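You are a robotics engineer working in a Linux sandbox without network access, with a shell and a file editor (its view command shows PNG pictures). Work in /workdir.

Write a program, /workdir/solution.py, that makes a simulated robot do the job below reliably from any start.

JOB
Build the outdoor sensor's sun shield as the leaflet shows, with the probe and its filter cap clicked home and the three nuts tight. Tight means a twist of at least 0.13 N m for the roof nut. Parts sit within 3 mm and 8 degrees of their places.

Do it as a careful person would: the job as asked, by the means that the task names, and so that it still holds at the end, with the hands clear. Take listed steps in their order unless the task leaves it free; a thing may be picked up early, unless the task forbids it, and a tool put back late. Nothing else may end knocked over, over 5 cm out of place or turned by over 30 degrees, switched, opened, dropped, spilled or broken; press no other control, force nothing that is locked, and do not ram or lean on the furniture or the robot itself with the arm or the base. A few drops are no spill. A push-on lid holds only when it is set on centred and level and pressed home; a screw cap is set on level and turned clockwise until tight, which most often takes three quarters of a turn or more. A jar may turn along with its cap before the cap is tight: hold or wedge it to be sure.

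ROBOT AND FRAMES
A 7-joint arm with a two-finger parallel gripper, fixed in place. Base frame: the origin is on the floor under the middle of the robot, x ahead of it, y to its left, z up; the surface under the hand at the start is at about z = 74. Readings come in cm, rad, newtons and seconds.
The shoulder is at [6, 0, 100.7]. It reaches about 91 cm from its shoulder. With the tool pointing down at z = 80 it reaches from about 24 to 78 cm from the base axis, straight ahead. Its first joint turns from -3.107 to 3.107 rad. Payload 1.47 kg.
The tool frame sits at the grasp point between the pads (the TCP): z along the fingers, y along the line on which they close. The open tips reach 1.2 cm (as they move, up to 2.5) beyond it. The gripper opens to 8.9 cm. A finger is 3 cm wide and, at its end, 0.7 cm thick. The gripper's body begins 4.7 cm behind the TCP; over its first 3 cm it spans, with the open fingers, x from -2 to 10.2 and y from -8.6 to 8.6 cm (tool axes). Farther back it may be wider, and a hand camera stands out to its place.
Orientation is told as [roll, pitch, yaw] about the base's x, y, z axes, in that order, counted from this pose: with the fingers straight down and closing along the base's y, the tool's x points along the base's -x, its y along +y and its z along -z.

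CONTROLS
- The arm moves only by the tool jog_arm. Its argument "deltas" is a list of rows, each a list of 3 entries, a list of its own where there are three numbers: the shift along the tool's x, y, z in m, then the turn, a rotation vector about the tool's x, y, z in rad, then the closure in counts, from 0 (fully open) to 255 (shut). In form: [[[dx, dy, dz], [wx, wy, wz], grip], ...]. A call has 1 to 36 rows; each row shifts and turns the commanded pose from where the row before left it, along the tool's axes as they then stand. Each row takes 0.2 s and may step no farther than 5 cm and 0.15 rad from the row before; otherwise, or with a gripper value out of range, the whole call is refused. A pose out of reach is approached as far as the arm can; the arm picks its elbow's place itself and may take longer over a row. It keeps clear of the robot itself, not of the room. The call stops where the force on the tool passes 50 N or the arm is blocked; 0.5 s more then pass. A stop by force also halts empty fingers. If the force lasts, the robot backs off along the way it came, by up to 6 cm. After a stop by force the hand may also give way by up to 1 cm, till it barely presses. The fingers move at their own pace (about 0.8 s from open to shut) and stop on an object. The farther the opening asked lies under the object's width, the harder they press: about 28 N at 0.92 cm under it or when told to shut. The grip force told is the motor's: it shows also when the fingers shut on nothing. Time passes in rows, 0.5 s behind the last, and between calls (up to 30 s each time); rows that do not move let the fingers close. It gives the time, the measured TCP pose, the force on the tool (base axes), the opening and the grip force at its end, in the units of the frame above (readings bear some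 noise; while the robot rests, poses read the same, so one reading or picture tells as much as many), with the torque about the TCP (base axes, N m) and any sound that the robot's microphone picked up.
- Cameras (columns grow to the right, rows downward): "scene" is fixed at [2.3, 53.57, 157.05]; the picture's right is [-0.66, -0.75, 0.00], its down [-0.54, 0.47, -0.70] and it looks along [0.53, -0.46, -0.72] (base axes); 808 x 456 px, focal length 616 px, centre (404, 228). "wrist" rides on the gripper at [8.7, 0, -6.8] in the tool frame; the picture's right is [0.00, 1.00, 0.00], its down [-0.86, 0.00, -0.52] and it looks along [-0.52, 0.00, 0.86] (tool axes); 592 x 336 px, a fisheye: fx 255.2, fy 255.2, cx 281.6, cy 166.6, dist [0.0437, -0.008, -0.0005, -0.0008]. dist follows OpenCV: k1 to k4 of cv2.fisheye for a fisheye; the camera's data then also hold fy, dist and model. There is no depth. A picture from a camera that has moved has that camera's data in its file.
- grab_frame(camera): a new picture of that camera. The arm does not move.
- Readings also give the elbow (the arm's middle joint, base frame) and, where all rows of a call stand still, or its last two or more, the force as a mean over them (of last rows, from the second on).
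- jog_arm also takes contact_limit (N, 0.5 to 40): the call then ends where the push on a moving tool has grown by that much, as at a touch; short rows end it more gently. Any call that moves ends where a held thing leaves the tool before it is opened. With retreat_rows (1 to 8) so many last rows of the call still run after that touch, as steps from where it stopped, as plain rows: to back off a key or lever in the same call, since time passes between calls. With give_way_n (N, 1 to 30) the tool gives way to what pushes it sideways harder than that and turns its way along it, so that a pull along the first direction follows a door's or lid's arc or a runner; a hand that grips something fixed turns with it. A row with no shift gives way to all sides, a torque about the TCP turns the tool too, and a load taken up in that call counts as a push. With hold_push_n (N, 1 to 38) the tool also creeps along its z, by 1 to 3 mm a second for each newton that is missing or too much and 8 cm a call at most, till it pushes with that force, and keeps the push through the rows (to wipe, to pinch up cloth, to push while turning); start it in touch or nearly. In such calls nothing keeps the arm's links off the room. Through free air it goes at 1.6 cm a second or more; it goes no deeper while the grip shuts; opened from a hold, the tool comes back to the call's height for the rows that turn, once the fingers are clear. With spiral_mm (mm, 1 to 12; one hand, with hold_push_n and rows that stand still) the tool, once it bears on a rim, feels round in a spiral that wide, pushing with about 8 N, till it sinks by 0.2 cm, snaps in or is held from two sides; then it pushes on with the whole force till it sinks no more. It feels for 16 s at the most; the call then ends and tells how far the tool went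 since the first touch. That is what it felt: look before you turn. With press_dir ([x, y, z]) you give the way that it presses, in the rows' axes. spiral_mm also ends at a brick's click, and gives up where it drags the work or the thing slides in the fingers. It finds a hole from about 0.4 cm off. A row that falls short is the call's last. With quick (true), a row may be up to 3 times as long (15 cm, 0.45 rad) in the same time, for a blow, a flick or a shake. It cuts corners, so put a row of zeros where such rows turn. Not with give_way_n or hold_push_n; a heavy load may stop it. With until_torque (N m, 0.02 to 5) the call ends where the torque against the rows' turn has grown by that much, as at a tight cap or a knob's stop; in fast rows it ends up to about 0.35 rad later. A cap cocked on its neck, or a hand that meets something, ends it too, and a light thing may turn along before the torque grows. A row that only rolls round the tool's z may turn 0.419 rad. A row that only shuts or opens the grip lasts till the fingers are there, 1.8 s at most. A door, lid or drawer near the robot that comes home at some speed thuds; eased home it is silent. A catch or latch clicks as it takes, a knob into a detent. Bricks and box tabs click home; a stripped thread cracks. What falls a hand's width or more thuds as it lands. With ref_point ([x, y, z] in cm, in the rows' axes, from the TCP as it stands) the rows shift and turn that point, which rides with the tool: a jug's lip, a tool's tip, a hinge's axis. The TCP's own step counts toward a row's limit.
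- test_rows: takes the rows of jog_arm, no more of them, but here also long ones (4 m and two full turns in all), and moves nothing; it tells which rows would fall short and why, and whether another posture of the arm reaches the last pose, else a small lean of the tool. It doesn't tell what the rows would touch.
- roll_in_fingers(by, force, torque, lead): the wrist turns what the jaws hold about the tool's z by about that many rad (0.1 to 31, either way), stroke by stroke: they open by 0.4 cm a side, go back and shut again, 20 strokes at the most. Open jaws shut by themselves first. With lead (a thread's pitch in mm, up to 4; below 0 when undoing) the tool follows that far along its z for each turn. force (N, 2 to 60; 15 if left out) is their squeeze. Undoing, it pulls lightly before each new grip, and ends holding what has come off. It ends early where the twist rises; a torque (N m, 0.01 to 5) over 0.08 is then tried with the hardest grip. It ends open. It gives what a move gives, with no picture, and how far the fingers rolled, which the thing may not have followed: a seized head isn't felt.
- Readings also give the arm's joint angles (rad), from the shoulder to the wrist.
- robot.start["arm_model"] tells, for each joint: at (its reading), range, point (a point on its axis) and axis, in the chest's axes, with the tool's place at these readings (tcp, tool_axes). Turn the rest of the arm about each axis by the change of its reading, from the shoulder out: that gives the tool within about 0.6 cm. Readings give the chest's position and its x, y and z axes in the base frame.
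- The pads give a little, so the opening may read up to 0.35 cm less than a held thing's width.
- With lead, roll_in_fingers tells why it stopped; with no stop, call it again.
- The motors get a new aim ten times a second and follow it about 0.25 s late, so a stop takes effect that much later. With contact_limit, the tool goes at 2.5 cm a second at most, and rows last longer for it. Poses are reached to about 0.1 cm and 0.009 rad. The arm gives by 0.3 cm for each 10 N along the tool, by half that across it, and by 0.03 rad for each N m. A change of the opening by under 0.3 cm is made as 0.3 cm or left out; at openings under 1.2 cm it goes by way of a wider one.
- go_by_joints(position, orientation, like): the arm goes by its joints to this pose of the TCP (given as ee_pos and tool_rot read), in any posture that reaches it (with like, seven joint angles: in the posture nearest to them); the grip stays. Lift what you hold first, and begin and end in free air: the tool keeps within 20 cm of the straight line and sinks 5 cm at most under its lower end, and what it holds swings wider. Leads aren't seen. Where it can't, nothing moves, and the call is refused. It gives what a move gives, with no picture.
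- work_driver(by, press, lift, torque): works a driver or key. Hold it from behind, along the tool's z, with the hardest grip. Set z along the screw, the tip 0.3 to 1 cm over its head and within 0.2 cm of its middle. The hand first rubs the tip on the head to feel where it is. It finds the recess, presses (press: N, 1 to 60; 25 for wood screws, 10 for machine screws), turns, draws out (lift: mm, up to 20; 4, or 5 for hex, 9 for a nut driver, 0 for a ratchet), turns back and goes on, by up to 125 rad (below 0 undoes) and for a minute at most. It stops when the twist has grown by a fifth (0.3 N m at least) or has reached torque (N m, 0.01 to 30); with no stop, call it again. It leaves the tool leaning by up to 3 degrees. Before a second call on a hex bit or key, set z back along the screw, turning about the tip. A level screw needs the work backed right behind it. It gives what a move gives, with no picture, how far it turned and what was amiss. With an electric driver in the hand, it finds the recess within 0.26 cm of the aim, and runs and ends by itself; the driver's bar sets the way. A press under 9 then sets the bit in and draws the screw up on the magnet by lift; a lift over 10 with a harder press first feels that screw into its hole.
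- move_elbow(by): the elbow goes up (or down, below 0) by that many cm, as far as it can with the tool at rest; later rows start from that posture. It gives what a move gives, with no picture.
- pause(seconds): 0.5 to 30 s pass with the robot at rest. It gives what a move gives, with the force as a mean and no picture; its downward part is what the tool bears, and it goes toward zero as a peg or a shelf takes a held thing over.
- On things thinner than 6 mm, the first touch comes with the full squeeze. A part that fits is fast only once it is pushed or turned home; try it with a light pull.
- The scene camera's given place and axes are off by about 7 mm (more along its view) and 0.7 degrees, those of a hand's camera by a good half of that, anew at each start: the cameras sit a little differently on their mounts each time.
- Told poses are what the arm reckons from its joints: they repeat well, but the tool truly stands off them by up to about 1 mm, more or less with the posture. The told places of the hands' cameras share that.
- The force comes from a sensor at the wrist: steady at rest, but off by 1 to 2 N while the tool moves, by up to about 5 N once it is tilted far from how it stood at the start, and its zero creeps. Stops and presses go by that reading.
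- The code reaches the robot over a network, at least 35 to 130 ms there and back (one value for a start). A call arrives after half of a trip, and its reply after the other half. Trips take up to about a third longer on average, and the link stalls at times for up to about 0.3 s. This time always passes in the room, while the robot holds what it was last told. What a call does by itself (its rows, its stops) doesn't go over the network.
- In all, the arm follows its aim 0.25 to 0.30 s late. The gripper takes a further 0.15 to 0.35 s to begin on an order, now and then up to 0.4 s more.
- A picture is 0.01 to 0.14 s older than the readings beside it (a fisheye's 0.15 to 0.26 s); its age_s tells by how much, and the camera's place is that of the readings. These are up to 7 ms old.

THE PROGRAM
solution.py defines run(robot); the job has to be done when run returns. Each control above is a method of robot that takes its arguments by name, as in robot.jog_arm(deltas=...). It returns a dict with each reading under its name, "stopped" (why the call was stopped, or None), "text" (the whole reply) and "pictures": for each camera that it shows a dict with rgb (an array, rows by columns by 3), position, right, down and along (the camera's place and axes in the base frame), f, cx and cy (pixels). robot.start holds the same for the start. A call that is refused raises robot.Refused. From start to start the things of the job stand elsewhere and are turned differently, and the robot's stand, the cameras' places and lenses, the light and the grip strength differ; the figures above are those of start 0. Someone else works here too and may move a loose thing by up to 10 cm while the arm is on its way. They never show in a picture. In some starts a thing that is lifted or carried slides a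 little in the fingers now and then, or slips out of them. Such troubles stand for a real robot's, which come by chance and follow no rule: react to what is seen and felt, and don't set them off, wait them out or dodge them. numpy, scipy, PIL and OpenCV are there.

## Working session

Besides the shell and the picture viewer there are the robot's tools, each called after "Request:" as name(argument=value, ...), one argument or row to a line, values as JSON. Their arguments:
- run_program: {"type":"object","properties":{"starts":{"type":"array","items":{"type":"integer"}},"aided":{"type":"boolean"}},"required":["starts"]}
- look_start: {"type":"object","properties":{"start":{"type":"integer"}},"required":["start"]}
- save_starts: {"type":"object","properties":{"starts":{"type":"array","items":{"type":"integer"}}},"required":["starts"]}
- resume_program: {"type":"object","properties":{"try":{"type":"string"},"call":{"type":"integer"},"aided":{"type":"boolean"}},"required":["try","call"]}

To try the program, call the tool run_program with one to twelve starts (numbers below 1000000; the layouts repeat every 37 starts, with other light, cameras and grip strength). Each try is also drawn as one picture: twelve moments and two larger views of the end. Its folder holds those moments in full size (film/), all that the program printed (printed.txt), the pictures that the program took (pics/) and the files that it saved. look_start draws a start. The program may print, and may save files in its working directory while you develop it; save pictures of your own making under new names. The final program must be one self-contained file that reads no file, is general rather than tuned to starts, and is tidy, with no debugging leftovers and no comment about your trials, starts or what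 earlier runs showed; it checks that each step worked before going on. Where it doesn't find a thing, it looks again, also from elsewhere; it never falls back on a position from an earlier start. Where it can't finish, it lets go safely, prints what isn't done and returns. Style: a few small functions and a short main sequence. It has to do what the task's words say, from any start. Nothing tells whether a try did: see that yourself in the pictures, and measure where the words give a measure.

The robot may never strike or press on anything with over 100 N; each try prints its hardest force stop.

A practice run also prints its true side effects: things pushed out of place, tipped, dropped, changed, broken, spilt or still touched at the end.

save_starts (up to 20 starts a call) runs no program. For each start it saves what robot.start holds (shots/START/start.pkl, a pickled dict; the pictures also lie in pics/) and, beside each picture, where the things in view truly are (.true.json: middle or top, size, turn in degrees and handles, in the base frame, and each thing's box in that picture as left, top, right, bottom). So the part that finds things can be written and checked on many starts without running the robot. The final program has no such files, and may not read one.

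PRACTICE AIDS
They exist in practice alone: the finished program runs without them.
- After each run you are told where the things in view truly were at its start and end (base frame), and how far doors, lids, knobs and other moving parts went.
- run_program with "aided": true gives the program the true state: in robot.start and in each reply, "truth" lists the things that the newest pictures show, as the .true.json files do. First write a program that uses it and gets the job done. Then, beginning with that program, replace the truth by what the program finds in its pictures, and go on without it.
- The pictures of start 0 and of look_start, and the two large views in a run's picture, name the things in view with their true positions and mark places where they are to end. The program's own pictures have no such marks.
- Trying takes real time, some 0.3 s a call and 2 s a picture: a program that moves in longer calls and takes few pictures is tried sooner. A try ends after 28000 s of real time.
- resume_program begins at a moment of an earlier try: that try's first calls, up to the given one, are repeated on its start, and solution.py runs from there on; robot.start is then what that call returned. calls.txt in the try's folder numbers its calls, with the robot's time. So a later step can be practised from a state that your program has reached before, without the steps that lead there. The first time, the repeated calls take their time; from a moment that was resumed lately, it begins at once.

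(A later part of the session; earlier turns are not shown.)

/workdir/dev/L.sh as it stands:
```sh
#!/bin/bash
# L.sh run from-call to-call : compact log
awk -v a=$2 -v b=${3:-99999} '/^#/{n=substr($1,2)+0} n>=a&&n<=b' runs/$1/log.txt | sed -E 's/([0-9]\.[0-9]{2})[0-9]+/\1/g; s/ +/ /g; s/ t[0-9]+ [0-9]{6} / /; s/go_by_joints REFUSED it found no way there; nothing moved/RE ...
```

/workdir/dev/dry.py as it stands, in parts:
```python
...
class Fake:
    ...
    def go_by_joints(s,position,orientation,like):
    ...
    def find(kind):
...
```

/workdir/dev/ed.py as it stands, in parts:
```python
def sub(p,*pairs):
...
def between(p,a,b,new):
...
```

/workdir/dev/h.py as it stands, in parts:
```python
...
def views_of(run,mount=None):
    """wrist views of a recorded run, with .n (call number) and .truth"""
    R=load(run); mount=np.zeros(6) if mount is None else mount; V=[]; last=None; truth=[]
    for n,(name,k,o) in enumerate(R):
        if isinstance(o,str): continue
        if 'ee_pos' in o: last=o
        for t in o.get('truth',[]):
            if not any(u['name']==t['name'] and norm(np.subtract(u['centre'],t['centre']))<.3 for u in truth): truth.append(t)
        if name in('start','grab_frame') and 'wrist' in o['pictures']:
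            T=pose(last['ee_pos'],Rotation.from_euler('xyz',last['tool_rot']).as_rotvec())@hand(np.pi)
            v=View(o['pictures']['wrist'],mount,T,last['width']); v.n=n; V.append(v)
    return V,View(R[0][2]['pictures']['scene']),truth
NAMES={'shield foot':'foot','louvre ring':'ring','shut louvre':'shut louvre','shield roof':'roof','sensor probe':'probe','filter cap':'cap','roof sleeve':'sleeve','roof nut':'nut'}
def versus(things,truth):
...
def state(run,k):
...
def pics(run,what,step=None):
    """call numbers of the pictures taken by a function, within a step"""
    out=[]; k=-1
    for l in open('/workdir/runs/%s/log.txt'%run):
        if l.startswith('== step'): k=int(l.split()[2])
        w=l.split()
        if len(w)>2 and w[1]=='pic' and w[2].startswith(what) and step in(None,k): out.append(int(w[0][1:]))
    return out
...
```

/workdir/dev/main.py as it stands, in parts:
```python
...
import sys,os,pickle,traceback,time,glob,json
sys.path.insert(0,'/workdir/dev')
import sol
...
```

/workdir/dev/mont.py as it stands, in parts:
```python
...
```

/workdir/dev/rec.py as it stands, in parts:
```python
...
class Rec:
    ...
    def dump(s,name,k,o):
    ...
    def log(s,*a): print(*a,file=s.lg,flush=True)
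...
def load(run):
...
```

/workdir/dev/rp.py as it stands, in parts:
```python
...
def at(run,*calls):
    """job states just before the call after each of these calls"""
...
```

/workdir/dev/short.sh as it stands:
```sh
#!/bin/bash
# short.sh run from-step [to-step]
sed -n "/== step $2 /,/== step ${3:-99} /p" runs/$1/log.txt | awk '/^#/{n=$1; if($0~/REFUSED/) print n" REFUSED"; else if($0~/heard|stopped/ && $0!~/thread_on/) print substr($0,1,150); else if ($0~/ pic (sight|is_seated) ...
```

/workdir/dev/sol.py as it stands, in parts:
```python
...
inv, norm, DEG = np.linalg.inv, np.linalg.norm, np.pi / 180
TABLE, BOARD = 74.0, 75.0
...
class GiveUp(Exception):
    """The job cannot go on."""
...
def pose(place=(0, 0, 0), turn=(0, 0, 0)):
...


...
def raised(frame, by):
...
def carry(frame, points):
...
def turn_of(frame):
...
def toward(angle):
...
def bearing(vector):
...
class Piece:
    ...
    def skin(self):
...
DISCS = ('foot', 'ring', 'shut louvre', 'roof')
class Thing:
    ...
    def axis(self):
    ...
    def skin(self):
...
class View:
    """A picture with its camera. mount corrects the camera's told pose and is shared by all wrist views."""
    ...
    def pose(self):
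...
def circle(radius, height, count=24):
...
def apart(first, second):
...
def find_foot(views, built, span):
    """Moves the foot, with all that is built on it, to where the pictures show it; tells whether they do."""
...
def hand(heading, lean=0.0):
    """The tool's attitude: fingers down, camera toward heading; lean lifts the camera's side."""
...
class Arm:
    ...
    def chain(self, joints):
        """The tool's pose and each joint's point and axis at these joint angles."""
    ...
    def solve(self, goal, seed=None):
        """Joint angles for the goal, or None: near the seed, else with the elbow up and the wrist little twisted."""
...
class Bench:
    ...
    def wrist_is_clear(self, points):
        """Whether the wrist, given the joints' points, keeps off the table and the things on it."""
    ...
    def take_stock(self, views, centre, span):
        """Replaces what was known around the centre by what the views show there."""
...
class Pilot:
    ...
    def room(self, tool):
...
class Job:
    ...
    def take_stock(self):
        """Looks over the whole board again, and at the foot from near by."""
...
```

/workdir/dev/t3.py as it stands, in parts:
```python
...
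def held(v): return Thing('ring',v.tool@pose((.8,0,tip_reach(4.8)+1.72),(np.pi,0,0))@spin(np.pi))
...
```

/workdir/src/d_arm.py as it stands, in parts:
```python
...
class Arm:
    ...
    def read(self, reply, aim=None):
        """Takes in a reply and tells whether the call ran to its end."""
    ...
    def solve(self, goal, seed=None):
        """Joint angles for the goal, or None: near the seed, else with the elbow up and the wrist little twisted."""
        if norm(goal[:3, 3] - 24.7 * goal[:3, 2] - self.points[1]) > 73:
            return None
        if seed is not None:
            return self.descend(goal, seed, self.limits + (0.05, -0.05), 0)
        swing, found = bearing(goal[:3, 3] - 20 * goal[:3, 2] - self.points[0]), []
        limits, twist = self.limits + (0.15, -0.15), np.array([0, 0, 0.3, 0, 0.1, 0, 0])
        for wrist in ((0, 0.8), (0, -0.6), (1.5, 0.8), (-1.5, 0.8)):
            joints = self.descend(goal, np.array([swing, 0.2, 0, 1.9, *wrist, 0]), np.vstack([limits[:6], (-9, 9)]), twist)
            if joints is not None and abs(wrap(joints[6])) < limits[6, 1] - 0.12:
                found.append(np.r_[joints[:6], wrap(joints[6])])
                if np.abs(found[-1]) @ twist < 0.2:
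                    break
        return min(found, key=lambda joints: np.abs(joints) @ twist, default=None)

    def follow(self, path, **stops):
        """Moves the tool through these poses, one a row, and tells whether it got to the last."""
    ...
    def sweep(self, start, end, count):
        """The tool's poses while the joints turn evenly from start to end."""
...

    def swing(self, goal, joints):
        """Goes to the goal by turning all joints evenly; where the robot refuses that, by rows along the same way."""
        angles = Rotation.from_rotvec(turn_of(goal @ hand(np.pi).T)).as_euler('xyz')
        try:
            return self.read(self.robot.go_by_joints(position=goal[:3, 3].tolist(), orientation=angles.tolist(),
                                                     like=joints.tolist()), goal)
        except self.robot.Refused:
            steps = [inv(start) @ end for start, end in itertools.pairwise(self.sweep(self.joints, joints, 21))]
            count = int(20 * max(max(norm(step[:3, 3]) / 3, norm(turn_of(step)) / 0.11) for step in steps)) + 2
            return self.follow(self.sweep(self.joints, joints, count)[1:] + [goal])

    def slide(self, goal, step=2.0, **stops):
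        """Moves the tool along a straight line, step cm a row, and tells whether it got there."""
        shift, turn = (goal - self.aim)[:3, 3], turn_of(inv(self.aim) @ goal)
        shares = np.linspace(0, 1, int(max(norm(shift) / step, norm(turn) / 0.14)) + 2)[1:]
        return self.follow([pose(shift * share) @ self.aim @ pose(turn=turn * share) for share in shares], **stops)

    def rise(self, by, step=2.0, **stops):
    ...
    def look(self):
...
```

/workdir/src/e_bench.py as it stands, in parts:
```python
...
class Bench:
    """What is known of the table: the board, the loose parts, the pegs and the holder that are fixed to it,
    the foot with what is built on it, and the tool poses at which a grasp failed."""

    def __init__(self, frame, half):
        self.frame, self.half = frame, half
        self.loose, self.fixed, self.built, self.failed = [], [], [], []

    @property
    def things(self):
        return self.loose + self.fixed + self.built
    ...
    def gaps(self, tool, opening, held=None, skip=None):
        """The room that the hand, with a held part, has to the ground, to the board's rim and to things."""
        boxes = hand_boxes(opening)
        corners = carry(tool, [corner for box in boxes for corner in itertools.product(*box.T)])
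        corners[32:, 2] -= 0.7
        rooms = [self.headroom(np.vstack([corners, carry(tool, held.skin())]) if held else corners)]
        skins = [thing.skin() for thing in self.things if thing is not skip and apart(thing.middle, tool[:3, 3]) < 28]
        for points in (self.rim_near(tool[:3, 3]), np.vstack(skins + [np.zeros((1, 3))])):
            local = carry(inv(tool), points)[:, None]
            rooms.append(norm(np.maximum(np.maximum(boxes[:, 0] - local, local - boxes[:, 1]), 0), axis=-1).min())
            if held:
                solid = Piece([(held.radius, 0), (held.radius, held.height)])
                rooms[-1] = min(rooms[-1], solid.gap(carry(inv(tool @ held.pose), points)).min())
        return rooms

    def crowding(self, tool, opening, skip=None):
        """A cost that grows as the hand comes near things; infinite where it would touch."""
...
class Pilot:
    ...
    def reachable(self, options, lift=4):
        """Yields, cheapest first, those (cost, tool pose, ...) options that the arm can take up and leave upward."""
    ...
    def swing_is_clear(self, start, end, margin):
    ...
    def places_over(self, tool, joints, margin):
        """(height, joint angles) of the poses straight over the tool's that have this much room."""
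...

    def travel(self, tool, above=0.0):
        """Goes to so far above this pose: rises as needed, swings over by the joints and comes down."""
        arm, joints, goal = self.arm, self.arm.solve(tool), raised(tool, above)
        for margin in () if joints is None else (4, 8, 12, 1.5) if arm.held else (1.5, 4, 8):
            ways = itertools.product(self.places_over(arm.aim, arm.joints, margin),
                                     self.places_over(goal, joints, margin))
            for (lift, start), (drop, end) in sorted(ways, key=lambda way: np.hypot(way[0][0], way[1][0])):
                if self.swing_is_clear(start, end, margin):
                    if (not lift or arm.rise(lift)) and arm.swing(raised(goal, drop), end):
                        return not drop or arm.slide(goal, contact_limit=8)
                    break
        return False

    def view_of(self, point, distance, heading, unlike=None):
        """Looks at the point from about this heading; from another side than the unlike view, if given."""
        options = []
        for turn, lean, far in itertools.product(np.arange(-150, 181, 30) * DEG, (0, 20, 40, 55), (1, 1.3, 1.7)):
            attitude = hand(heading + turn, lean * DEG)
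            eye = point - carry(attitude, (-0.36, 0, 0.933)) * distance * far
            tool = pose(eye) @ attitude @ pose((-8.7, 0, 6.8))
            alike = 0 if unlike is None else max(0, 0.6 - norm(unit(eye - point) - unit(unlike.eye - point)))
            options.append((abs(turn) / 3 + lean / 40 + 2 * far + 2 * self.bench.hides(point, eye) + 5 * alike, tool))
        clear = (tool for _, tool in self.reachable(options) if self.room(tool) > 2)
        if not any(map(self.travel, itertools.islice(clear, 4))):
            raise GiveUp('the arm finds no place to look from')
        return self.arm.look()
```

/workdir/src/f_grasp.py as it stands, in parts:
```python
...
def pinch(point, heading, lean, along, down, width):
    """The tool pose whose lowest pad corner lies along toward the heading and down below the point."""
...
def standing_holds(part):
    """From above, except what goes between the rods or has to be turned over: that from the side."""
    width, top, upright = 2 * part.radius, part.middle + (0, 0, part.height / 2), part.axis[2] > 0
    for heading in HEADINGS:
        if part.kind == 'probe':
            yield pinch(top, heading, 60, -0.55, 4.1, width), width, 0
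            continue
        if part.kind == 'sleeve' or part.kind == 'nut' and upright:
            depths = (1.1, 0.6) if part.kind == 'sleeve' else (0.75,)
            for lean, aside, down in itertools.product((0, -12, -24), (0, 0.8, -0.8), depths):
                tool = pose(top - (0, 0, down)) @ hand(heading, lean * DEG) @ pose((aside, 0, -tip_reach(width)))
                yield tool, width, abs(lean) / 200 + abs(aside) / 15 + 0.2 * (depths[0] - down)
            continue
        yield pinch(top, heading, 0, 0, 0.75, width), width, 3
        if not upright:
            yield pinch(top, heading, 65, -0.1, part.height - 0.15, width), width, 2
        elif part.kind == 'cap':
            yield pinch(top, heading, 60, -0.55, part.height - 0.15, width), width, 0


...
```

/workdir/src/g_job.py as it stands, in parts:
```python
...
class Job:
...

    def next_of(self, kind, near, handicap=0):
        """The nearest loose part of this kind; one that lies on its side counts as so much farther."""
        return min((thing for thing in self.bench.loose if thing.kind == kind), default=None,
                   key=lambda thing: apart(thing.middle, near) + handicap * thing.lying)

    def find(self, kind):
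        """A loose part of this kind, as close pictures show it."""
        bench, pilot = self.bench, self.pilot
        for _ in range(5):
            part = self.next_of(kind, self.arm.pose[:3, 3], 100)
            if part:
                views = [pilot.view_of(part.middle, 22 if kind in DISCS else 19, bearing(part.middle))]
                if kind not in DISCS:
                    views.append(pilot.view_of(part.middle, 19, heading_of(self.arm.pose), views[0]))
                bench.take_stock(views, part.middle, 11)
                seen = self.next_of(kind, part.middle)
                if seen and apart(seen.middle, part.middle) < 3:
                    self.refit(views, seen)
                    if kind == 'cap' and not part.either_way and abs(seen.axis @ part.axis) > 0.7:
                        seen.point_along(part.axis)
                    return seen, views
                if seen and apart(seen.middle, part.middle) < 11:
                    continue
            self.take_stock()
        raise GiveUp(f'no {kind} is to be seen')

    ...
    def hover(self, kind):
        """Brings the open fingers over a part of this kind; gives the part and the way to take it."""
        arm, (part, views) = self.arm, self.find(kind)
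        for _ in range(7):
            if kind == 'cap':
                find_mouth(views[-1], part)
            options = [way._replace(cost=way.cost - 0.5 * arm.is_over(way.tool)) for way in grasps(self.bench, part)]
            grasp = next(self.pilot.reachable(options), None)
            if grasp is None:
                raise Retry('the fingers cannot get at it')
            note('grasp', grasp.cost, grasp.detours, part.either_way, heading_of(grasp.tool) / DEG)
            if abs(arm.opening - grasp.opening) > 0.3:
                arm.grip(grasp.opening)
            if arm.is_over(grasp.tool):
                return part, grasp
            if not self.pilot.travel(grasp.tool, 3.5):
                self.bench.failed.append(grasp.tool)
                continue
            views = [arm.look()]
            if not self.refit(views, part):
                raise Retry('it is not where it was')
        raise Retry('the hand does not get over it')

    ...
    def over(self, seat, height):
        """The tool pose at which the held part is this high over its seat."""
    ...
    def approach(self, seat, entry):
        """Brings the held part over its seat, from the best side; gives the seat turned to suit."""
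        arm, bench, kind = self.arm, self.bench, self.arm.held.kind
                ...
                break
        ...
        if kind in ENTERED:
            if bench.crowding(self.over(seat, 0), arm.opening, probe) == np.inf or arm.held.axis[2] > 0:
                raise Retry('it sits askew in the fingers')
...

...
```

View /workdir/v/m.png

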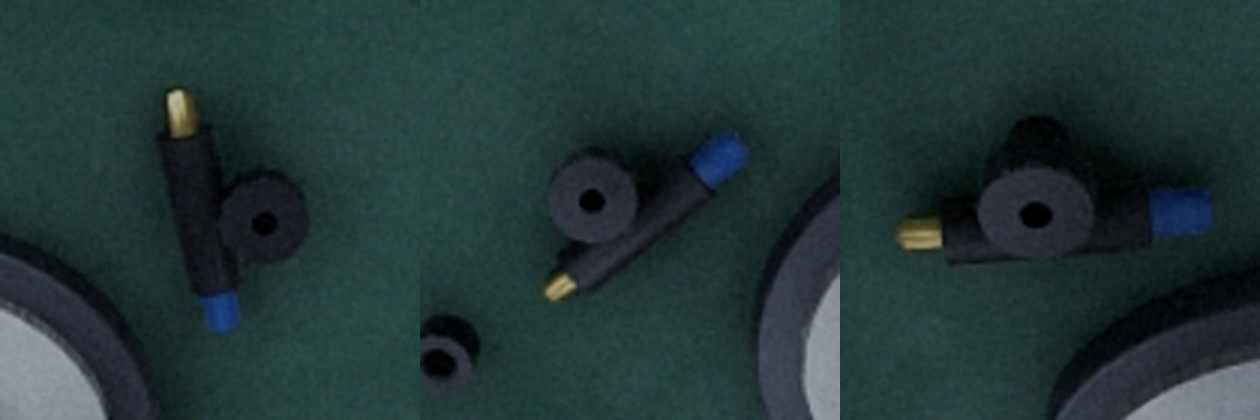

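```bash
cd /workdir; cat > dev/t48.py <<'E'
"""survey views of a batch (first survey and up to 2 later ones): small parts vs truth"""
from h import *
np.set_printoptions(precision=1)
tag=sys.argv[1]
for run in sorted(os.path.basename(p) for p in glob.glob('runs/%s_start*'%tag))[int(sys.argv[2])::2]:
    f='data/surv_%s.pkl'%run
    if not os.path.exists(f):
        R=load(run); m=state(run,0)[0].arm.mount; step=0; G=[]; cur=[]; last=None
        for l in open('runs/%s/log.txt'%run):
            if l.startswith('== step'): step=int(l.split()[2])
            if ' pic view_of<survey' in l:
                n=int(l.split()[0][1:]); o=R[n][2]; p=[o for _,_,o in R[:n+1] if not isinstance(o,str) and 'ee_pos' in o][-1]
                v=View(o['pictures']['wrist'],m,pose(p['ee_pos'],Rotation.from_euler('xyz',p['tool_rot']).as_rotvec())@hand(np.pi),p['width']); v.rgb=np.uint8(v.rgb); cur.append((v,o.get('truth',[])))
                if len(cur)==5: G.append((n,step,cur)); cur=[]
        G=G[:1]+G[1:][:1]+G[2:][-1:]; pickle.dump(G,open(f,'wb')); del R
    for n,step,cur in pickle.load(open(f,'rb')):
        V=[v for v,_ in cur]; truth=[]
        for v,tr in cur:
            v.rgb=np.float32(v.rgb); truth+=[t for t in tr if not any(u['name']==t['name'] and norm(np.subtract(u['centre'],t['centre']))<.3 for u in truth)]
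        b=state(run,step)[0].bench; t0=time.process_time(); find_foot(V,b.built,14); b.loose=[]; b.take_stock(V,b.frame[:3,3],55)
        small=[t for t in b.loose if t.kind not in DISCS]
        miss=[(u['name'][-5:],u['centre']) for u in truth if u['name'] in NAMES and apart(u['centre'],b.built[0].middle)>5 and not any(t.kind==NAMES[u['name']] and apart(t.middle,u['centre'])<1.5 for t in b.loose)]
        print(run[9:],n,'s%d'%step,'%.0fs'%(time.process_time()-t0),versus(small,truth),'MISS %s'%miss if miss else '',flush=True)
E
(python3 dev/t48.py 021 0 > /tmp/a0 2>&1 &  python3 dev/t48.py 021 1 > /tmp/a1 2>&1; wait); cat /tmp/a0 /tmp/a1 | sed -E 's/ +/ /g; s/\[ /[/g'
```

```text
13 10 s0 23s ca[0 0 0] T90/90 sl[0 1 0] sl[0 1 0] sl[1 1 0] T90/90 pr[0 1 0] nu[1 1 0] nut?[60.6 -19.9 76.1] nu[1 1 0] 
13 349 s8 23s sl[1 1 0] sl[1 0 0] T90/90 sl[0 0 0] nut?[60.6 -19.9 76.1] nu[2 0 0] nu[1 0 0] 
13 722 s15 14s nu[2 1 0] 
15 10 s0 20s ca[-1 0 0] T90/90 sl[-1 -2 0] sl[-1 -1 0] sl[-1 -1 0] pr[0 -1 0] nu[0 -2 0] nut?[60.5 -20.1 76.1] nu[-1 -2 0] T90/90 
15 52 s0 19s sl[-1 -1 0] sl[-1 -1 0] sl[-1 0 0] ca[-3 0 0] T90/90 pr[-9 1 0] T90/90 nu[0 -1 0] nu[0 -1 0] T90/90 nut?[67. -20. 76.1] nut?[60.4 -20.1 76.1] 
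15 762 s14 14s nu[0 -2 0] T90/90 nut?[60.3 -20. 76.1] 
17 10 s0 15s ca[1 1 0] T90/89 sl[2 1 0] sl[1 1 0] sl[1 0 0] T90/90 pr[1 1 0] nu[2 1 0] nu[2 1 0] nut?[60.6 -24.8 76.1] 
22 10 s0 15s ca[1 0 0] T90/90 sl[1 0 0] sl[2 0 0] T90/90 sl[1 0 0] nu[2 1 0] nut?[65.6 -14.9 76.1] pr[1 0 0] nu[2 1 0] 
22 87 s1 14s sl[1 0 0] sl[1 0 0] sl[2 0 0] T90/90 ca[1 1 0] T90/89 nu[2 0 0] nu[2 1 0] nut?[65.6 -15. 76.1] 
22 678 s14 13s nu[2 0 0] nu[1 1 0] T90/90 
27 10 s0 14s ca[-1 0 0] T90/89 sl[1 1 0] sl[0 0 0] sl[0 1 0] pr[0 1 0] nu[0 0 0] nut?[65.6 -24.9 76.1] nu[0 0 0] T180/180 
27 220 s5 17s sl[0 1 0] sl[0 1 0] sl[0 0 0] nu[0 1 0] T180/180 nut?[65.5 -24.9 76.1] nu[0 1 0] 
33 10 s0 15s ca[-1 -1 0] T90/90 sl[0 0 0] sl[0 0 0] sl[-1 0 0] pr[0 0 0] nu[0 1 0] nu[1 0 0] nut?[65.5 -25. 76.1] 
33 60 s0 13s sl[0 -1 0] ca[-2 -1 0] T90/90 sl[-1 -1 0] sl[-1 0 0] nu[0 0 0] nu[-1 0 0] nut?[65.4 -25. 76.1] nut?[71.9 -25. 76.1] pr[-1 4 0] T90/90 
33 833 s13 12s nut?[65.5 -25. 76.1] nu[1 0 0] nu[1 0 0] 
14 10 s0 24s ca[1 0 0] T90/90 sl[1 -1 0] sl[2 0 0] sl[2 0 0] nu[2 -1 0] nu[3 -1 0] pr[2 1 0] nut?[60.7 0. 76.1] 
16 10 s0 22s ca[0 -1 0] T90/90 sl[1 -1 0] sl[0 -1 0] sl[2 -1 0] T90/90 pr[0 -1 0] nu[1 -1 0] nu[1 -2 0] nut?[35. -57.3 76.1] 
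16 94 s1 19s sl[1 -1 0] sl[0 -1 0] ca[-1 0 0] T90/90 sl[0 -2 0] T90/90 nu[0 -2 0] nu[0 -1 0] nut?[34.9 -57.3 76.1] 
16 699 s13 17s nut?[35. -57.3 76.1] nu[-3 -3 0] T180/0 nu[0 -3 0] T90/90 nut?[5.5 -78. 75. ] 
20 10 s0 17s ca[0 1 0] T90/90 sl[0 2 0] sl[1 2 0] sl[1 2 0] T90/90 pr[1 2 0] nu[2 2 0] nut?[60.6 -14.8 76.1] nu[2 2 0] 
20 538 s13 16s nu[1 1 0] nu[2 1 0] nu[2 1 0] 
20 778 s15 12s nu[2 1 0] T90/90 
26 10 s0 14s ca[1 0 0] T90/90 sl[2 1 0] sl[2 1 0] T90/90 sl[1 1 0] pr[1 1 0] nu[1 1 0] nu[1 1 0] nu[1 1 0] 
26 527 s13 15s nu[1 0 0] nu[2 1 0] nu[2 0 0] 
26 696 s15 12s nu[2 1 0] 
29 10 s0 14s ca[0 0 0] T90/90 sl[1 0 0] sl[1 0 0] sl[1 0 0] pr[1 0 0] nu[2 0 0] nu[1 0 0] nut?[65.6 -15. 76.1] 
29 418 s9 16s sl[0 -1 0] T90/90 sl[1 0 0] sl[1 0 0] nut?[65.6 -15. 76.1] nu[1 0 0] nu[1 0 0] 
29 749 s14 15s nu[2 1 0] T90/90 nu[2 0 1] T90/72 
35 10 s0 13s ca[-1 1 0] T90/90 sl[0 -1 0] T90/90 sl[-1 0 0] sl[-1 0 0] pr[0 1 0] nu[1 0 0] nut?[60.6 -20. 76.1] nu[1 0 0] 
35 600 s15 11s nu[0 0 0] 
35 625 s15 10s nu[0 0 0] 
```

```bash
cd /workdir; dev/L.sh 021_start17 513 540 | cut -c1-160; grep -A12 Traceback runs/021_start17/log.txt | grep File | sed 's/.*, in//' | tr '\n' ' '
```

```text
 > foot 0.49 [ 56.91 -14.96 74.88] [ 0.01 -0.06 -0.07] [-0.01 -0.05 0.38]
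 > placed roof 0.47 [-0.01 0. -0.02]
 T [('sleeve',[55.4,-17.9,88.9],0),('sleeve',[60.2,-15.0,88.9],0),('sleeve',[55.3,-12.1,88.9],0),('d roof',[56.9,-15.1,90.2],0)]
#514 jog follow<run [56.75,-14.99,98.85] F [0.2,-0.6,0.1] w 2.04 
== step 13 nut cpu 118
#515 go_ travel<view_of<find<hover [46.0,-13.64,91.75] F [0.4,-0.1,0.2] w 2.04 
#516 jog follow<travel<view_of [45.96,-13.66,85.74] F [0.2,-0.2,0.2] w 2.04 
#518 jog follow<travel [46.0,-13.69,88.73] F [0.3,0.1,0.0] w 2.04 
#519 go_ travel<view_of<find<hover [41.67,-12.3,83.85] F [0.2,0.0,0.0] w 2.04 
#520 jog follow<travel<view_of [41.63,-12.3,80.81] F [0.5,0.1,-0.1] w 2.04 
 > refit nut [ 50.6 -15.24 75.99] 0.06 0.92
 !! nut: the fingers cannot get at it; looking again
Traceback (most recent call last):
sol.GiveUp: the arm finds no place to look from

 run  build  take_stock  survey  view_of 
```

```bash
cd /workdir; cat > dev/t49.py <<'E'
from h import *
import rp
job=rp.at('021_start17',521); arm,b,p=job.arm,job.bench,job.pilot
print(arm.joints,arm.pose.round(2)); print(p.room(arm.aim),b.wrist_is_clear(arm.chain(arm.joints)[1]),arm.chain(arm.joints)[1].round(1))
j=arm.joints
for hgt in (0,3,6,10,15,21,27):
    j=arm.solve(raised(arm.aim,hgt),j); print(hgt,j)
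    if j is None: break
    print('   ',p.room(raised(arm.aim,hgt)),b.wrist_is_clear(arm.chain(j)[1]))
print(arm.limits.T)
E
python3 dev/t49.py; cat dev/dry.py
```

```text
021_start17 521 GiveUp('the arm finds no place to look from')
[-0.377  0.529 -0.007  3.011 -0.079 -1.358 -0.035] [[  0.55  -0.29   0.78  41.63]
 [ -0.16  -0.96  -0.24 -12.3 ]
 [  0.82   0.    -0.57  80.81]
 [  0.     0.     0.     1.  ]]
3.4301081062459144 True [[  6.    0.  100.7]
 [  6.    0.  100.7]
 [ 19.7  -5.4 126. ]
 [ 23.9  -7.1 123.4]
 [ 18.2  -5.   88.8]
 [ 18.2  -5.   88.8]
 [ 29.9  -8.7  89.5]]
0 [-0.382  0.529 -0.011  3.01  -0.09  -1.357 -0.036]
    3.4301081062459144 True
3 [-0.385  0.32  -0.015  3.073 -0.101 -1.21  -0.024]
    5.894321250359749 True
6 None
[[-3.054 -2.025 -3.054 -0.052 -3.054 -1.658 -3.054]
 [ 3.054  2.059  3.054  3.159  3.054  3.107  3.054]]
"""dry run of the control flow on a kinematic stand-in (no pictures)"""
from h import *
import sol
from t8 import world
class Fake:
    class Refused(Exception): pass
    def __init__(s,arm): s.arm=arm; s.T=arm.pose.copy(); s.j=arm.joints.copy(); s.w=8.89; s.n=0; s.width=None
    def out(s,**k):
        s.n+=1; j=s.arm.solve(s.T,s.j)
        if j is None: print('   UNREACHABLE',s.T[:3,3],[f.name for f in __import__('traceback').extract_stack()[-6:-2]])
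        else: s.j=j
        return {'joint angles':s.j,'width':s.w,'ft_force':[0,0,0],'moment':[0,0,0],'ee_pos':s.T[:3,3].copy(),'tool_rot':Rotation.from_matrix((s.T@hand(np.pi).T)[:3,:3]).as_euler('xyz'),'stopped':None,**k}
    def jog_arm(s,deltas,**k):
        for d,w,g in deltas:
            assert norm(d)<=.0501 and norm(w)<=.15; s.T=s.T@pose(np.array(d)*100,w)
            s.w=8.89*(1-g/255)
            if os.environ.get('R'): j=s.arm.solve(s.T,s.j); s.j=s.j if j is None else j
            if g==255: s.w=s.width or 0
        return s.out(heard='snap' if sys._getframe(4).f_code.co_name=='press' and sys._getframe(5).f_code.co_name=='push_in' else None)
    def go_by_joints(s,position,orientation,like):
        if os.environ.get('R'): raise s.Refused
        s.T=pose(position,Rotation.from_euler('xyz',orientation).as_rotvec())@hand(np.pi); s.j=np.array(like); return s.out()
    def roll_in_fingers(s,**k): return {**s.out(),'stopped':'rose to the torque asked for'}
for i in map(int,sys.argv[1:]):
    arm,b=world(i); job=Job.__new__(Job); job.arm,job.bench,job.pilot,job.rounds=arm,b,Pilot(arm,b),0; F=arm.robot=Fake(arm); t0=time.process_time(); log=[]
    arm.look=lambda:None
    job.refit=lambda *a:True; job.see_held=lambda v:None; job.see_foot=lambda *a:True; job.has_caught=lambda:True
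    def fm(v,c): c.either_way=False
    sol.find_mouth=fm; sol.note=(lambda *w: print('  ',*[np.round(x,2) if isinstance(x,(float,np.ndarray)) else x for x in w])) if os.environ.get('V') else lambda *w: log.append(w[0]+str(np.round(w[3:],0)) if w[0]=='put' else '') 
    def find(kind):
        p=job.next_of(kind,arm.pose[:3,3],100)
        job.pilot.view_of(p.middle,22 if kind in DISCS else 19,bearing(p.middle)); return p,[None]
    job.find=find; hv=job.hover
    def hover(k):
        p,g=hv(k); F.width=g.width; return p,g
    job.hover=hover
    def seated(): arm.rise(6); job.look_at_foot(); return True
    job.is_seated=seated; job.take_stock=lambda:(job.survey(),job.look_at_foot())
    for st in leaflet()[:int(os.environ.get('U',99))]:
        if not job.next_of(st[0],arm.pose[:3,3]): log.append('(no %s)'%st[0]); b.built.append(Thing(st[0],job.foot.pose@st[1])); continue
        try: job.build(*st)
        except GiveUp as e: log.append('GIVEUP %s'%e); break
    job.withdraw()
    print(i,F.n,'%.0fs'%(time.process_time()-t0),*[l for l in log if l],flush=True)
```

```bash
cd /workdir; f(){ n=$(grep -B3 "!! $2: the fingers met" runs/021_start$1/log.txt | grep -o '^#[0-9]*' | tail -1 | tr -d '#'); echo "--- $1"; dev/L.sh 021_start$1 $((n-$3)) $n | cut -c1-150; }; f 22 nut 24; f 27 ring 9; f 16 cap 10; f 35 nut 9
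```

```text
--- 22
#591 jog follow<grip [49.63,-13.0,77.6] F [0.2,1.2,-1.8] w 2.08 
#592 jog follow<pick [49.62,-12.9,79.1] F [0.1,0.7,-1.6] w 2.08 
#593 jog follow<pick [49.62,-12.89,81.61] F [0.8,1.2,-1.7] w 2.08 
 > held False 0.23 [-0.02 0.04 0. ] 0.0 0.18 [ 0.25 -0.28 0. ] 0.0
#595 jog follow<travel [49.54,-12.93,91.66] F [0.3,1.3,-1.7] w 2.08 
#596 REFUSED {'position': [56.78,-29.74,85.99],'orientation': [0.0,-0.43,0.52],'like': [-0.74,0.41,0.12,1.88,0.53,0.73,1.59]}
#597 jog follow<travel<put_down [56.74,-29.75,86.09] F [-0.1,0.6,-0.5] w 2.08 
#598 jog follow<travel<put_down [56.78,-29.66,80.03] F [-0.1,0.5,-0.3] w 2.08 
 > put [ 58.1 -29.03 75.99] [0.87 0.5 0. ] 210.0 -24.91
#599 jog follow<put_down<build [56.77,-29.7,78.5] F [0.1,0.7,-0.4] w 2.08 
#600 jog follow<put_down [56.76,-29.72,78.12] F [0.0,0.6,-0.2] w 2.08 
#601 jog follow<grip [56.75,-29.72,78.01] F [0.5,0.6,-0.3] w 3.28 
#602 jog follow<put_down [56.71,-29.76,81.0] F [0.1,0.5,-0.7] w 3.28 
#603 go_ travel<view_of<find<hover [50.24,-13.48,85.79] F [0.3,0.4,-0.8] w 3.28 
#605 go_ travel<view_of<find<hover [45.77,-12.24,80.89] F [0.4,1.6,-1.5] w 3.28 
 > refit nut [ 55.25 -14.59 75.99] 0.15 0.81
 > grasp 4.94 1 False -26.93
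#607 jog follow<grip [45.8,-12.27,80.9] F [0.2,1.5,-1.9] w 2.68 
#608 jog follow<travel [45.81,-12.26,90.92] F [0.4,1.6,-1.6] w 2.68 
#609 go_ travel<hover<pick<build [56.69,-15.35,91.6] F [0.1,-0.7,0.8] w 2.68 
#610 jog follow<travel<hover [56.69,-15.28,81.57] F [-0.1,-1.4,0.6] w 2.68 
 > refit nut [ 55.24 -14.64 75.99] 0.13 1.0
 > grasp 4.56 1 False -25.29
#612 jog follow<pick<build [56.71,-15.41,79.17] F [-0.9,-4.1,2.9] w 2.68 
#613 jog follow<creep<pick [56.74,-15.24,78.49] F [-0.7,-1.0,1.0] w 2.68 
#614 jog follow<grip [56.73,-15.25,78.47] F [-0.4,-1.0,0.6] w 2.68 
#615 jog follow<pick [56.73,-15.31,82.43] F [-1.0,-3.2,-0.6] w 2.64 
 !! nut: the fingers met something; looking again
--- 27
#201 go_ travel<view_of<find<hover [58.36,18.34,90.03] F [0.1,0.1,-0.1] w 5.41 
 > refit ring [58.9 18.7 76.3] 0.86 -0.69
 > grasp 0.31 0 False 27.94
#203 jog follow<grip [58.34,18.44,90.03] F [0.2,0.4,0.1] w 6.39 
#204 go_ travel<hover<pick<build [58.14,18.29,82.48] F [0.3,0.4,0.2] w 6.39 
 > refit ring [59. 18.65 76.25] 0.8 -0.64
 > grasp -0.19 0 False 27.96
#206 jog follow<pick<build [58.29,18.19,79.88] F [0.0,0.6,0.1] w 6.39 
#207 jog follow<creep<pick [58.32,18.33,79.43] F [0.4,0.6,1.0] w 6.39 
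#208 jog follow<creep<pick [58.38,18.23,79.37] F [-0.2,-0.4,4.8] w 6.44 
#209 jog follow<grip [58.37,18.25,79.38] F [0.0,-0.2,4.7] w 6.44 
#210 jog follow<pick [58.22,18.26,83.14] F [0.2,0.5,0.1] w 6.39 
 !! ring: the fingers met something; looking again
--- 16
 > refit cap [ 40.93 -75.41 75.8 ] 0.48 0.98
 > mouth 0.33 0.71
 > grasp 8.13 2 True -86.8
#75 jog follow<grip [46.24,-66.8,80.55] F [-0.5,-0.2,0.1] w 3.76 
#76 go_ travel<hover<pick<build [40.86,-75.14,84.55] F [-0.2,-0.1,0.1] w 3.76 
#77 jog follow<travel<hover [40.91,-75.13,81.57] F [-0.4,0.1,0.2] w 3.76 
 > refit cap [ 41.05 -75.37 75.8 ] 0.52 0.99
 > mouth -0.01 0.84
 > grasp 7.61 2 True -86.86
#79 jog follow<pick<build [40.96,-75.1,79.04] F [-0.3,-0.1,0.2] w 3.76 
#80 jog follow<creep<pick [41.0,-75.03,78.48] F [-0.4,-0.1,0.0] w 3.76 
#81 jog follow<creep<pick [40.99,-75.01,78.28] F [-0.2,0.0,0.1] w 3.76 
#82 jog follow<creep<pick [41.0,-75.01,78.29] F [-0.2,0.0,0.1] w 3.76 {'out of reach,': 'row 1 (row 1: the arm is stretched; short by 0.4 cm and 0.0 r
#83 jog follow<grip [41.0,-75.01,78.28] F [-0.2,0.0,0.2] w 3.76 
#84 jog follow<pick [40.99,-74.97,82.16] F [-0.7,-0.1,-0.4] w 3.76 
 !! cap: the fingers met something; looking again
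--- 35
#605 jog follow<travel<view_of [48.63,-20.22,87.0] F [-1.5,0.2,0.3] w 2.58 
#607 go_ travel<view_of<find<hover [42.16,-21.24,83.32] F [-1.5,-0.2,0.8] w 2.58 
 > refit nut [ 50.23 -19.78 75.99] 0.13 0.99
 > grasp 5.66 1 False -15.91
#609 jog follow<travel [42.13,-21.19,89.25] F [-1.8,-0.2,0.7] w 2.58 
#610 go_ travel<hover<pick<build [51.81,-20.25,96.54] F [-1.4,-0.4,0.2] w 2.58 
#611 jog follow<travel<hover [51.9,-20.31,86.1] F [-1.7,-1.1,1.5] w 2.58 STOP 7
 > grasp 7.16 1 False -15.91
#612 jog follow<pick<build [51.88,-20.32,86.02] F [-1.8,-1.0,0.6] w 2.58 STOP 3
#613 jog follow<grip [51.82,-20.28,86.07] F [-1.1,-1.1,1.3] w 2.58 
#614 jog follow<pick [51.89,-20.23,90.05] F [-1.7,0.0,-0.1] w 2.58 
 !! nut: the fingers met something; looking again
```

```bash
cd /workdir; cat > dev/t50.py <<'E'
from h import *
R=load('021_start27')
for n in (202,205,212,214,216,218,220,222,224,226):
    for m in (n,n+1):
        if R[m][0]=='grab_frame': print(m,[(t['centre'],t['yaw']) for t in R[m][2]['truth'] if 'ring' in t['name'] and apart(t['centre'],(59,18.6,0))<11])
for s in (16,14,29,27):
    R=load('021_start%d'%s); arm=state('021_start%d'%s,0)[0].arm; out=[]
    for n,(a,k,o) in enumerate(R):
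        if not isinstance(o,str) and 'joint angles' in o:
            q=np.array(o['joint angles']); T,P,A=arm.chain(q); d=norm(P[5]-P[1]); oor=any(x.startswith('out of reach') for x in o)
            out.append((d,q[3],n,oor,norm(T[:3,3]-24.7*T[:3,2]-P[1])))
    print(s,[(round(d,2),round(float(j),2),n,round(e,1)) for d,j,n,o,e in out if o],'max',np.round(sorted(out)[-1],2))
print([(j,round(norm(arm.chain(np.array([0,0,0,j,0,0,0]))[1][5]-P[1]),2)) for j in (0,.1,.2,.3,.4,.5,.6,.7,.8)])
E
python3 dev/t50.py | sed 's/np.float64//g'
```

```text
202 [([59.0, 18.7, 76.2], -122.0)]
205 [([61.3, 16.7, 76.2], -122.0)]
212 [([62.8, 15.4, 76.2], -122.0)]
214 [([62.8, 15.4, 76.2], -122.0)]
216 [([62.8, 15.4, 76.2], -122.0)]
218 [([62.8, 15.4, 76.2], -122.0)]
220 [([62.8, 15.4, 76.2], -122.0)]
222 [([62.8, 15.4, 76.2], -122.0)]
224 [([62.8, 15.4, 76.2], -122.0)]
226 [([62.8, 15.4, 76.2], -122.0)]
16 [((64.86), 0.45, 82, (71.5))] max [64.88  0.39 79.    0.   71.54]
14 [] max [ 64.72   0.54 121.     0.    71.42]
29 [] max [ 64.48   0.62 546.     0.    71.94]
27 [] max [ 64.88   0.4  342.     0.    71.73]
[(0, (63.59)), (0.1, (64.15)), (0.2, (64.55)), (0.3, (64.8)), (0.4, (64.88)), (0.5, (64.8)), (0.6, (64.55)), (0.7, (64.15)), (0.8, (63.59))]
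```

```bash
cd /workdir
cat > /tmp/e1.py <<'E'
import sys; sys.path.insert(0,'/workdir/dev')
from ed import *
sub('src/d_arm.py',
("""        limits, twist = self.limits + (0.15, -0.15), np.array([0, 0, 0.3, 0, 0.1, 0, 0])
""","""        limits, twist = self.limits + (0.15, -0.15), np.array([0, 0, 0.3, 0, 0.1, 0, 0])
        limits[3, 0], limits[4] = 0.65, (-1.7, 1.7)
"""),
('''"""Joint angles for the goal, or None: near the seed, else with the elbow up and the wrist little twisted."""''',
 '''"""Joint angles for the goal, or None: near the seed, else with the elbow up and the wrist not turned over."""'''))
between('src/d_arm.py','    def swing(self','    def slide(self','''    def swing(self, goal, joints):
        """Goes to the goal by turning all joints evenly; a wide swing of the wrist is spelt out row by row."""
        angles = Rotation.from_rotvec(turn_of(goal @ hand(np.pi).T)).as_euler('xyz')
        if np.abs(joints - self.joints)[2:6].max() < 1.2:
            with contextlib.suppress(self.robot.Refused):
                return self.read(self.robot.go_by_joints(position=goal[:3, 3].tolist(), orientation=angles.tolist(),
                                                         like=joints.tolist()), goal)
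        steps = [inv(start) @ end for start, end in itertools.pairwise(self.sweep(self.joints, joints, 21))]
        count = int(20 * max(max(norm(step[:3, 3]) / 4, norm(turn_of(step)) / 0.125) for step in steps)) + 2
        return self.follow(self.sweep(self.joints, joints, count)[1:] + [goal])

''')
between('src/e_bench.py','    def travel(self','    def view_of(self','''    def way_to(self, tool, above):
        """A clear way to so far above this pose: how far to rise, the joints to swing to, how far to come down."""
        arm, joints = self.arm, self.arm.solve(tool)
        for margin in () if joints is None else (4, 8, 12, 1.5) if arm.held else (2, 4, 8):
            ways = itertools.product(self.places_over(arm.aim, arm.joints, margin),
                                     self.places_over(raised(tool, above), joints, margin))
            for (lift, start), (drop, end) in sorted(ways, key=lambda way: np.hypot(way[0][0], way[1][0])):
                if self.swing_is_clear(start, end, margin):
                    return lift, end, drop
        return None

    def travel(self, tool, above=0.0, detour=True):
        """Goes to so far above this pose, if need be by way of a place high up; tells whether it got there."""
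        arm, goal, way = self.arm, raised(tool, above), self.way_to(tool, above)
        if way is None:
            heading = bearing(arm.pose[:3, 3])
            high = pose(min(apart(arm.pose[:3, 3], 0), 55) * toward(heading) + (0, 0, BOARD + 30)) @ hand(heading)
            return detour and self.travel(high, 0, False) and self.travel(tool, above, False)
        lift, joints, drop = way
        return ((not lift or arm.rise(lift)) and arm.swing(raised(goal, drop), joints)
                and (not drop or arm.slide(goal, contact_limit=8)))

''')
sub('src/e_bench.py',
("""        clear = (tool for _, tool in self.reachable(options) if self.room(tool) > 2)
        if not any(map(self.travel, itertools.islice(clear, 4))):
            raise GiveUp('the arm finds no place to look from')
        return self.arm.look()""","""        for tool in itertools.islice((tool for _, tool in self.reachable(options, 8) if self.room(tool) > 2.2), 4):
            if self.travel(tool):
                break
        return self.arm.look()"""),
("""        skins = [thing.skin() for thing in self.things if thing is not skip and apart(thing.middle, tool[:3, 3]) < 28]
""","""        skins = [thing.skin() for thing in self.things if thing is not skip and apart(thing.middle, tool[:3, 3]) < 28]
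        skins += [carry(roof.pose, circle(roof.radius, -drop, 48))
                  for roof in self.built if roof.kind == 'roof' for drop in range(1, 12, 2)]
"""),
('''"""The room that the hand, with a held part, has to the ground, to the board's rim and to things."""''',
 '''"""The hand's room, with a held part, to the ground, the board's rim and things; none under the roof."""'''),
("and the tool poses at which a grasp failed.","and the poses at which a grasp failed."))
sub('src/f_grasp.py',("pinch(top, heading, 60, -0.55, 4.1, width)","pinch(top, heading, 62, -0.55, 4.1, width)"),
("pinch(top, heading, 60, -0.55, part.height - 0.15, width)","pinch(top, heading, 62, -0.55, part.height - 0.15, width)"))
between('src/g_job.py','    def next_of(self','    def find(self','''    def next_of(self, kind, near, handicap=0):
        """The nearest loose part of this kind; lying on its side, and each failed grasp, count as so much farther."""
        def distance(thing):
            failures = sum(apart(failed[:3, 3], thing.middle) < 3.5 for failed in self.bench.failed)
            return apart(thing.middle, near) + handicap * (thing.lying + failures)

        return min((thing for thing in self.bench.loose if thing.kind == kind), key=distance, default=None)

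''')
sub('src/g_job.py',("""            if grasp is None:
                raise""","""            if grasp is None:
                self.bench.failed += [part.pose] * 2
                raise"""),
("if bench.crowding(self.over(seat, 0), arm.opening, probe) == np.inf or arm.held.axis[2] > 0:","if min(bench.gaps(self.over(seat, 0), arm.opening, skip=probe)) < 0.05 or arm.held.axis[2] > 0:"))
E
python3 /tmp/e1.py; python3 -c "import sys;sys.path.insert(0,'dev');import h"; (python3 dev/dry.py $(seq 0 2 36) > /tmp/d0 2>&1 & python3 dev/dry.py $(seq 1 2 36) > /tmp/d1 2>&1 &) ; for s in 27 29 17 16 33 13 15 14 20 22 26 35; do echo -n "$s: "; awk '/== step/{if(k!="")printf "%s ",n; k=$3; n=0} /> feel/{n++} END{print n}' runs/021_start$s/log.txt; done; python3 dev/t33.py probe 021 | cut -c1-200
```

```text
27: 1 1 1 1 1 1 1 1 1 1 1 1 1 1 1 1
29: 1 1 1 1 1 1 1 1 1 1 1 1 1 1 0
17: 1 1 1 1 1 1 1 1 1 1 1 1 1 0
16: 1 1 1 1 1 1 6 1 1 1 1 1 1 1 0
33: 1 1 1 1 6 1 1 1 1 1 1 1 1 0
13: 1 1 1 1 1 1 1 1 1 1 1 1 1 1 1 0
15: 1 1 1 1 1 1 1 1 1 1 1 1 1 1 1
14: 1 2 1 1 1 1 1 1 1 1 1 1 1 1 1 1
20: 1 1 1 1 1 1 1 1 1 1 1 1 1 1 1 0
22: 1 1 1 1 1 1 1 1 1 1 1 1 1 1 1
26: 1 1 1 1 1 1 1 1 1 1 1 1 1 1 1 0
35: 1 1 1 1 1 1 1 1 1 1 1 1 1 1 1 1Traceback (most recent call last):
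  File "/workdir/dev/t33.py", line 15, in <module>
    d=[float(x) for x in re.search(r'\[(.*)\]',l).group(1).split()]; ref=[a-b for a,b in zip(seq[-1][0],d)]
                                                                                             ~~~^^^^
IndexError: list index out of range
```

```bash
cd /workdir; for a in "16 6 7" "33 4 5"; do set -- $a; dev/short.sh 021_start$1 $2 $3 | cut -c1-220; done; for s in 27 29 17 16 33 13 15 14 20 22 26 35; do echo -n "$s: "; grep snap runs/021_start$s/log.txt | sed -E "s/^(#[0-9]+) jog follow<([a-z_]+<[a-z_]+).* F (\[[^]]*\]).*/\1 \2 \3/" | tr '\n' ' '; grep '> pressed' runs/021_start$s/log.txt | sed 's/ *> pressed//; s/  */ /g' | tr '\n' ' '; echo; done
```

```text
== step 6 ring cpu 83
 > held False 0.74 [-0.1 0.08 -0.08] 0.56 0.74 [-0.1 0.08 -0.08] 0.6
 > place 0.69 254.71
#305 > held False 0.68 [0. -0.01 0.] 0.05 0.68 [0. -0.01 0.] 0.05
 > foot 0.77 [39.4 -47.71 74.99] [-0.07 0.15 0.02] [-0.08 -0.06 0.39]
#312 jog follow<let_down t533 060532 [39.71, -46.95, 94.61] F [0.2, -0.5, 1.1] w 4.86 STOP 8
f   [0.05 0. -0.4]
#323 jog follow<let_down t545 060711 [39.66, -46.99, 94.58] F [0.4, -0.4, 0.7] w 4.86 STOP 9
f   [0.06 -0.06 -0.35]
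#333 jog follow<let_down t557 060838 [39.65, -46.87, 94.71] F [0.4, -0.3, 0.5] w 4.86 STOP 8
#335 jog follow<let_down t560 060908 [39.69, -46.9, 94.59] F [0.3, -1.3, 1.0] w 4.86 STOP 5
f   [0.08 0. -0.44]
#344 jog follow<let_down t571 061042 [39.76, -47.0, 94.58] F [-0.1, 0.5, 0.3] w 4.86 STOP 9
f   [0.07 0. -0.41]
#355 jog follow<let_down t584 061232 [39.48, -46.97, 94.71] F [-0.2, -0.2, 0.6] w 4.86 STOP 9
f   [-0.03 0.01 -0.35]
 > place 0.69 254.89
#365 > held False 0.67 [0.05 -0.01 0.03] 0.47 0.67 [0.05 -0.01 0.03] 0.51
 > foot 0.77 [39.38 -47.78 75.] [-0.02 -0.07 0.] [0.01 -0.01 -0.46]
f   [0.04 0.02 -5.42]
#376 > foot 0.73 [39.52 -47.83 74.91] [0.14 -0.06 -0.09] [0.08 -0.05 0.36]
 > placed ring 0.72 [0.03 0.03 -0.06]
 T [('e ring', [39.5, -47.8, 82.8], 0), ('e ring', [39.5, -47.8, 81.2], 0), ('e ring', [39.5, -47.8, 78.0], 0), ('e ring', [39.6, -47.8, 84.4], 0)]
== step 7 ring cpu 90
== step 4 ring cpu 103
 > held False 0.76 [-0.05 -0.05 0.11] 0.39 0.75 [-0.05 -0.05 0.12] 0.41
 > place 0.68 -59.79
#300 > held False 0.69 [-0.04 -0.03 -0.07] 0.19 0.69 [-0.04 -0.03 -0.07] 0.21
 > foot 0.75 [61.83 -14.98 74.96] [-0.08 -0. 0.05] [0.03 -0.17 0.17]
#305 jog follow<let_down t543 060503 [61.51, -14.19, 94.56] F [0.3, 0.0, 0.3] w 4.89 STOP 8
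f   [-0. 0.04 -0.37]
#316 jog follow<let_down t556 060621 [61.62, -14.35, 94.7] F [0.1, 0.0, 0.2] w 4.89 STOP 8
f   [0.08 -0.13 -0.18]
#327 jog follow<let_down t569 060749 [61.5, -14.16, 94.54] F [0.8, -0.6, 0.9] w 4.89 STOP 10
f   [-0. 0.11 -0.4]
#338 jog follow<let_down t582 060915 [61.57, -14.15, 94.58] F [-0.1, 0.0, -0.1] w 4.89 STOP 9
f   [0.02 0.11 -0.35]
#347 jog follow<let_down t593 061035 [61.39, -14.35, 94.67] F [-0.2, -0.5, 0.9] w 4.89 STOP 9
f   [-0.13 -0.05 -0.25]
 > place 0.66 -59.56
#356 > held False 0.69 [0.05 -0.04 0.03] 0.8 0.69 [0.05 -0.04 0.03] 0.93
 > foot 0.77 [61.88 -14.97 74.99] [0.06 0.01 0.04] [-0.02 -0.02 -0.18]
f   [0.09 0.01 -7.12]
#367 > foot 0.75 [61.94 -15. 74.96] [0.05 -0.03 -0.04] [-0.07 0.2 -0.15]
 > placed ring 0.74 [0.01 0.05 -0.03]
 T [('d foot', [62.0, -15.0, 82.9], 0), ('e ring', [62.1, -14.9, 79.6], 0), ('e ring', [62.0, -14.9, 81.2], 0), ('e ring', [62.0, -15.1, 78.0], 0)]
== step 5 ring cpu 111
27: #61 press<push_in [0.2, 0.1, 13.3] #100 press<push_in [-0.5, 0.5, 14.6]  1 [ 0.04 -0.01 -0. ]  1 [0.05 0. 0.04] 
29: #53 press<push_in [-1.3, 0.0, 9.4] #124 press<cap_on [-0.8, 0.0, 20.5]  1 [-0.01 -0. 0.05]  0 [ 0.07 0.02 -0.27] 
17: #60 press<push_in [2.6, 1.0, 13.3] #128 press<push_in [0.8, -0.5, 18.7]  1 [ 0.08 -0. -0.02]  1 [ 0.04 -0.04 -0.42] 
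16: #63 press<push_in [0.4, 0.3, 21.8] #157 press<push_in [-0.4, 0.5, 20.7]  1 [ 0.04 0.04 -0.09]  1 [ 0.02 -0.04 -0.04] 
33: #99 press<push_in [1.6, -2.4, 16.4] #192 press<cap_on [-1.6, -1.4, 24.4]  1 [ 0.01 -0.05 -0.09]  0 [-0.02 -0.01 0.14] 
13: #53 press<push_in [1.7, -1.0, 9.1] #142 press<cap_on [-2.3, -0.1, 21.8]  1 [-0.03 -0.02 -0.06]  0 [ 0.03 -0.01 0. ] 
15: #178 press<push_in [1.6, 2.0, 19.4] #267 press<cap_on [-0.9, 1.6, 23.1]  1 [-0.07 -0.05 -0.3 ]  0 [ 0.04 0.02 -0.11] 
14: #56 press<push_in [-1.0, -2.1, 11.5] #181 press<cap_on [0.1, 1.0, 22.3]  1 [ 0.04 -0.04 0.03]  0 [ 0.1 -0.01 -0.26] 
20: #60 press<push_in [2.0, 0.0, 22.1] #155 press<push_in [-1.6, 0.5, 24.7]  1 [ 0.01 -0.02 0.01]  1 [ 0.05 -0.02 -0.08] 
22: #60 press<push_in [0.6, 1.7, 12.4] #152 press<push_in [1.4, 1.9, 14.5]  1 [ 0.03 0.01 -0. ]  1 [-0.12 -0.02 -0.58] 
26: #57 press<push_in [0.1, 0.3, 8.0] #130 press<push_in [-0.7, -0.3, 16.6]  1 [0.09 0.06 0.01]  1 [ 0.04 0. -0.25] 
35: #61 press<push_in [-0.4, 0.6, 18.7] #133 press<push_in [-2.5, 0.6, 19.5]  1 [-0.01 -0.01 -0.04]  1 [-0.03 0.04 -0.06] 
```

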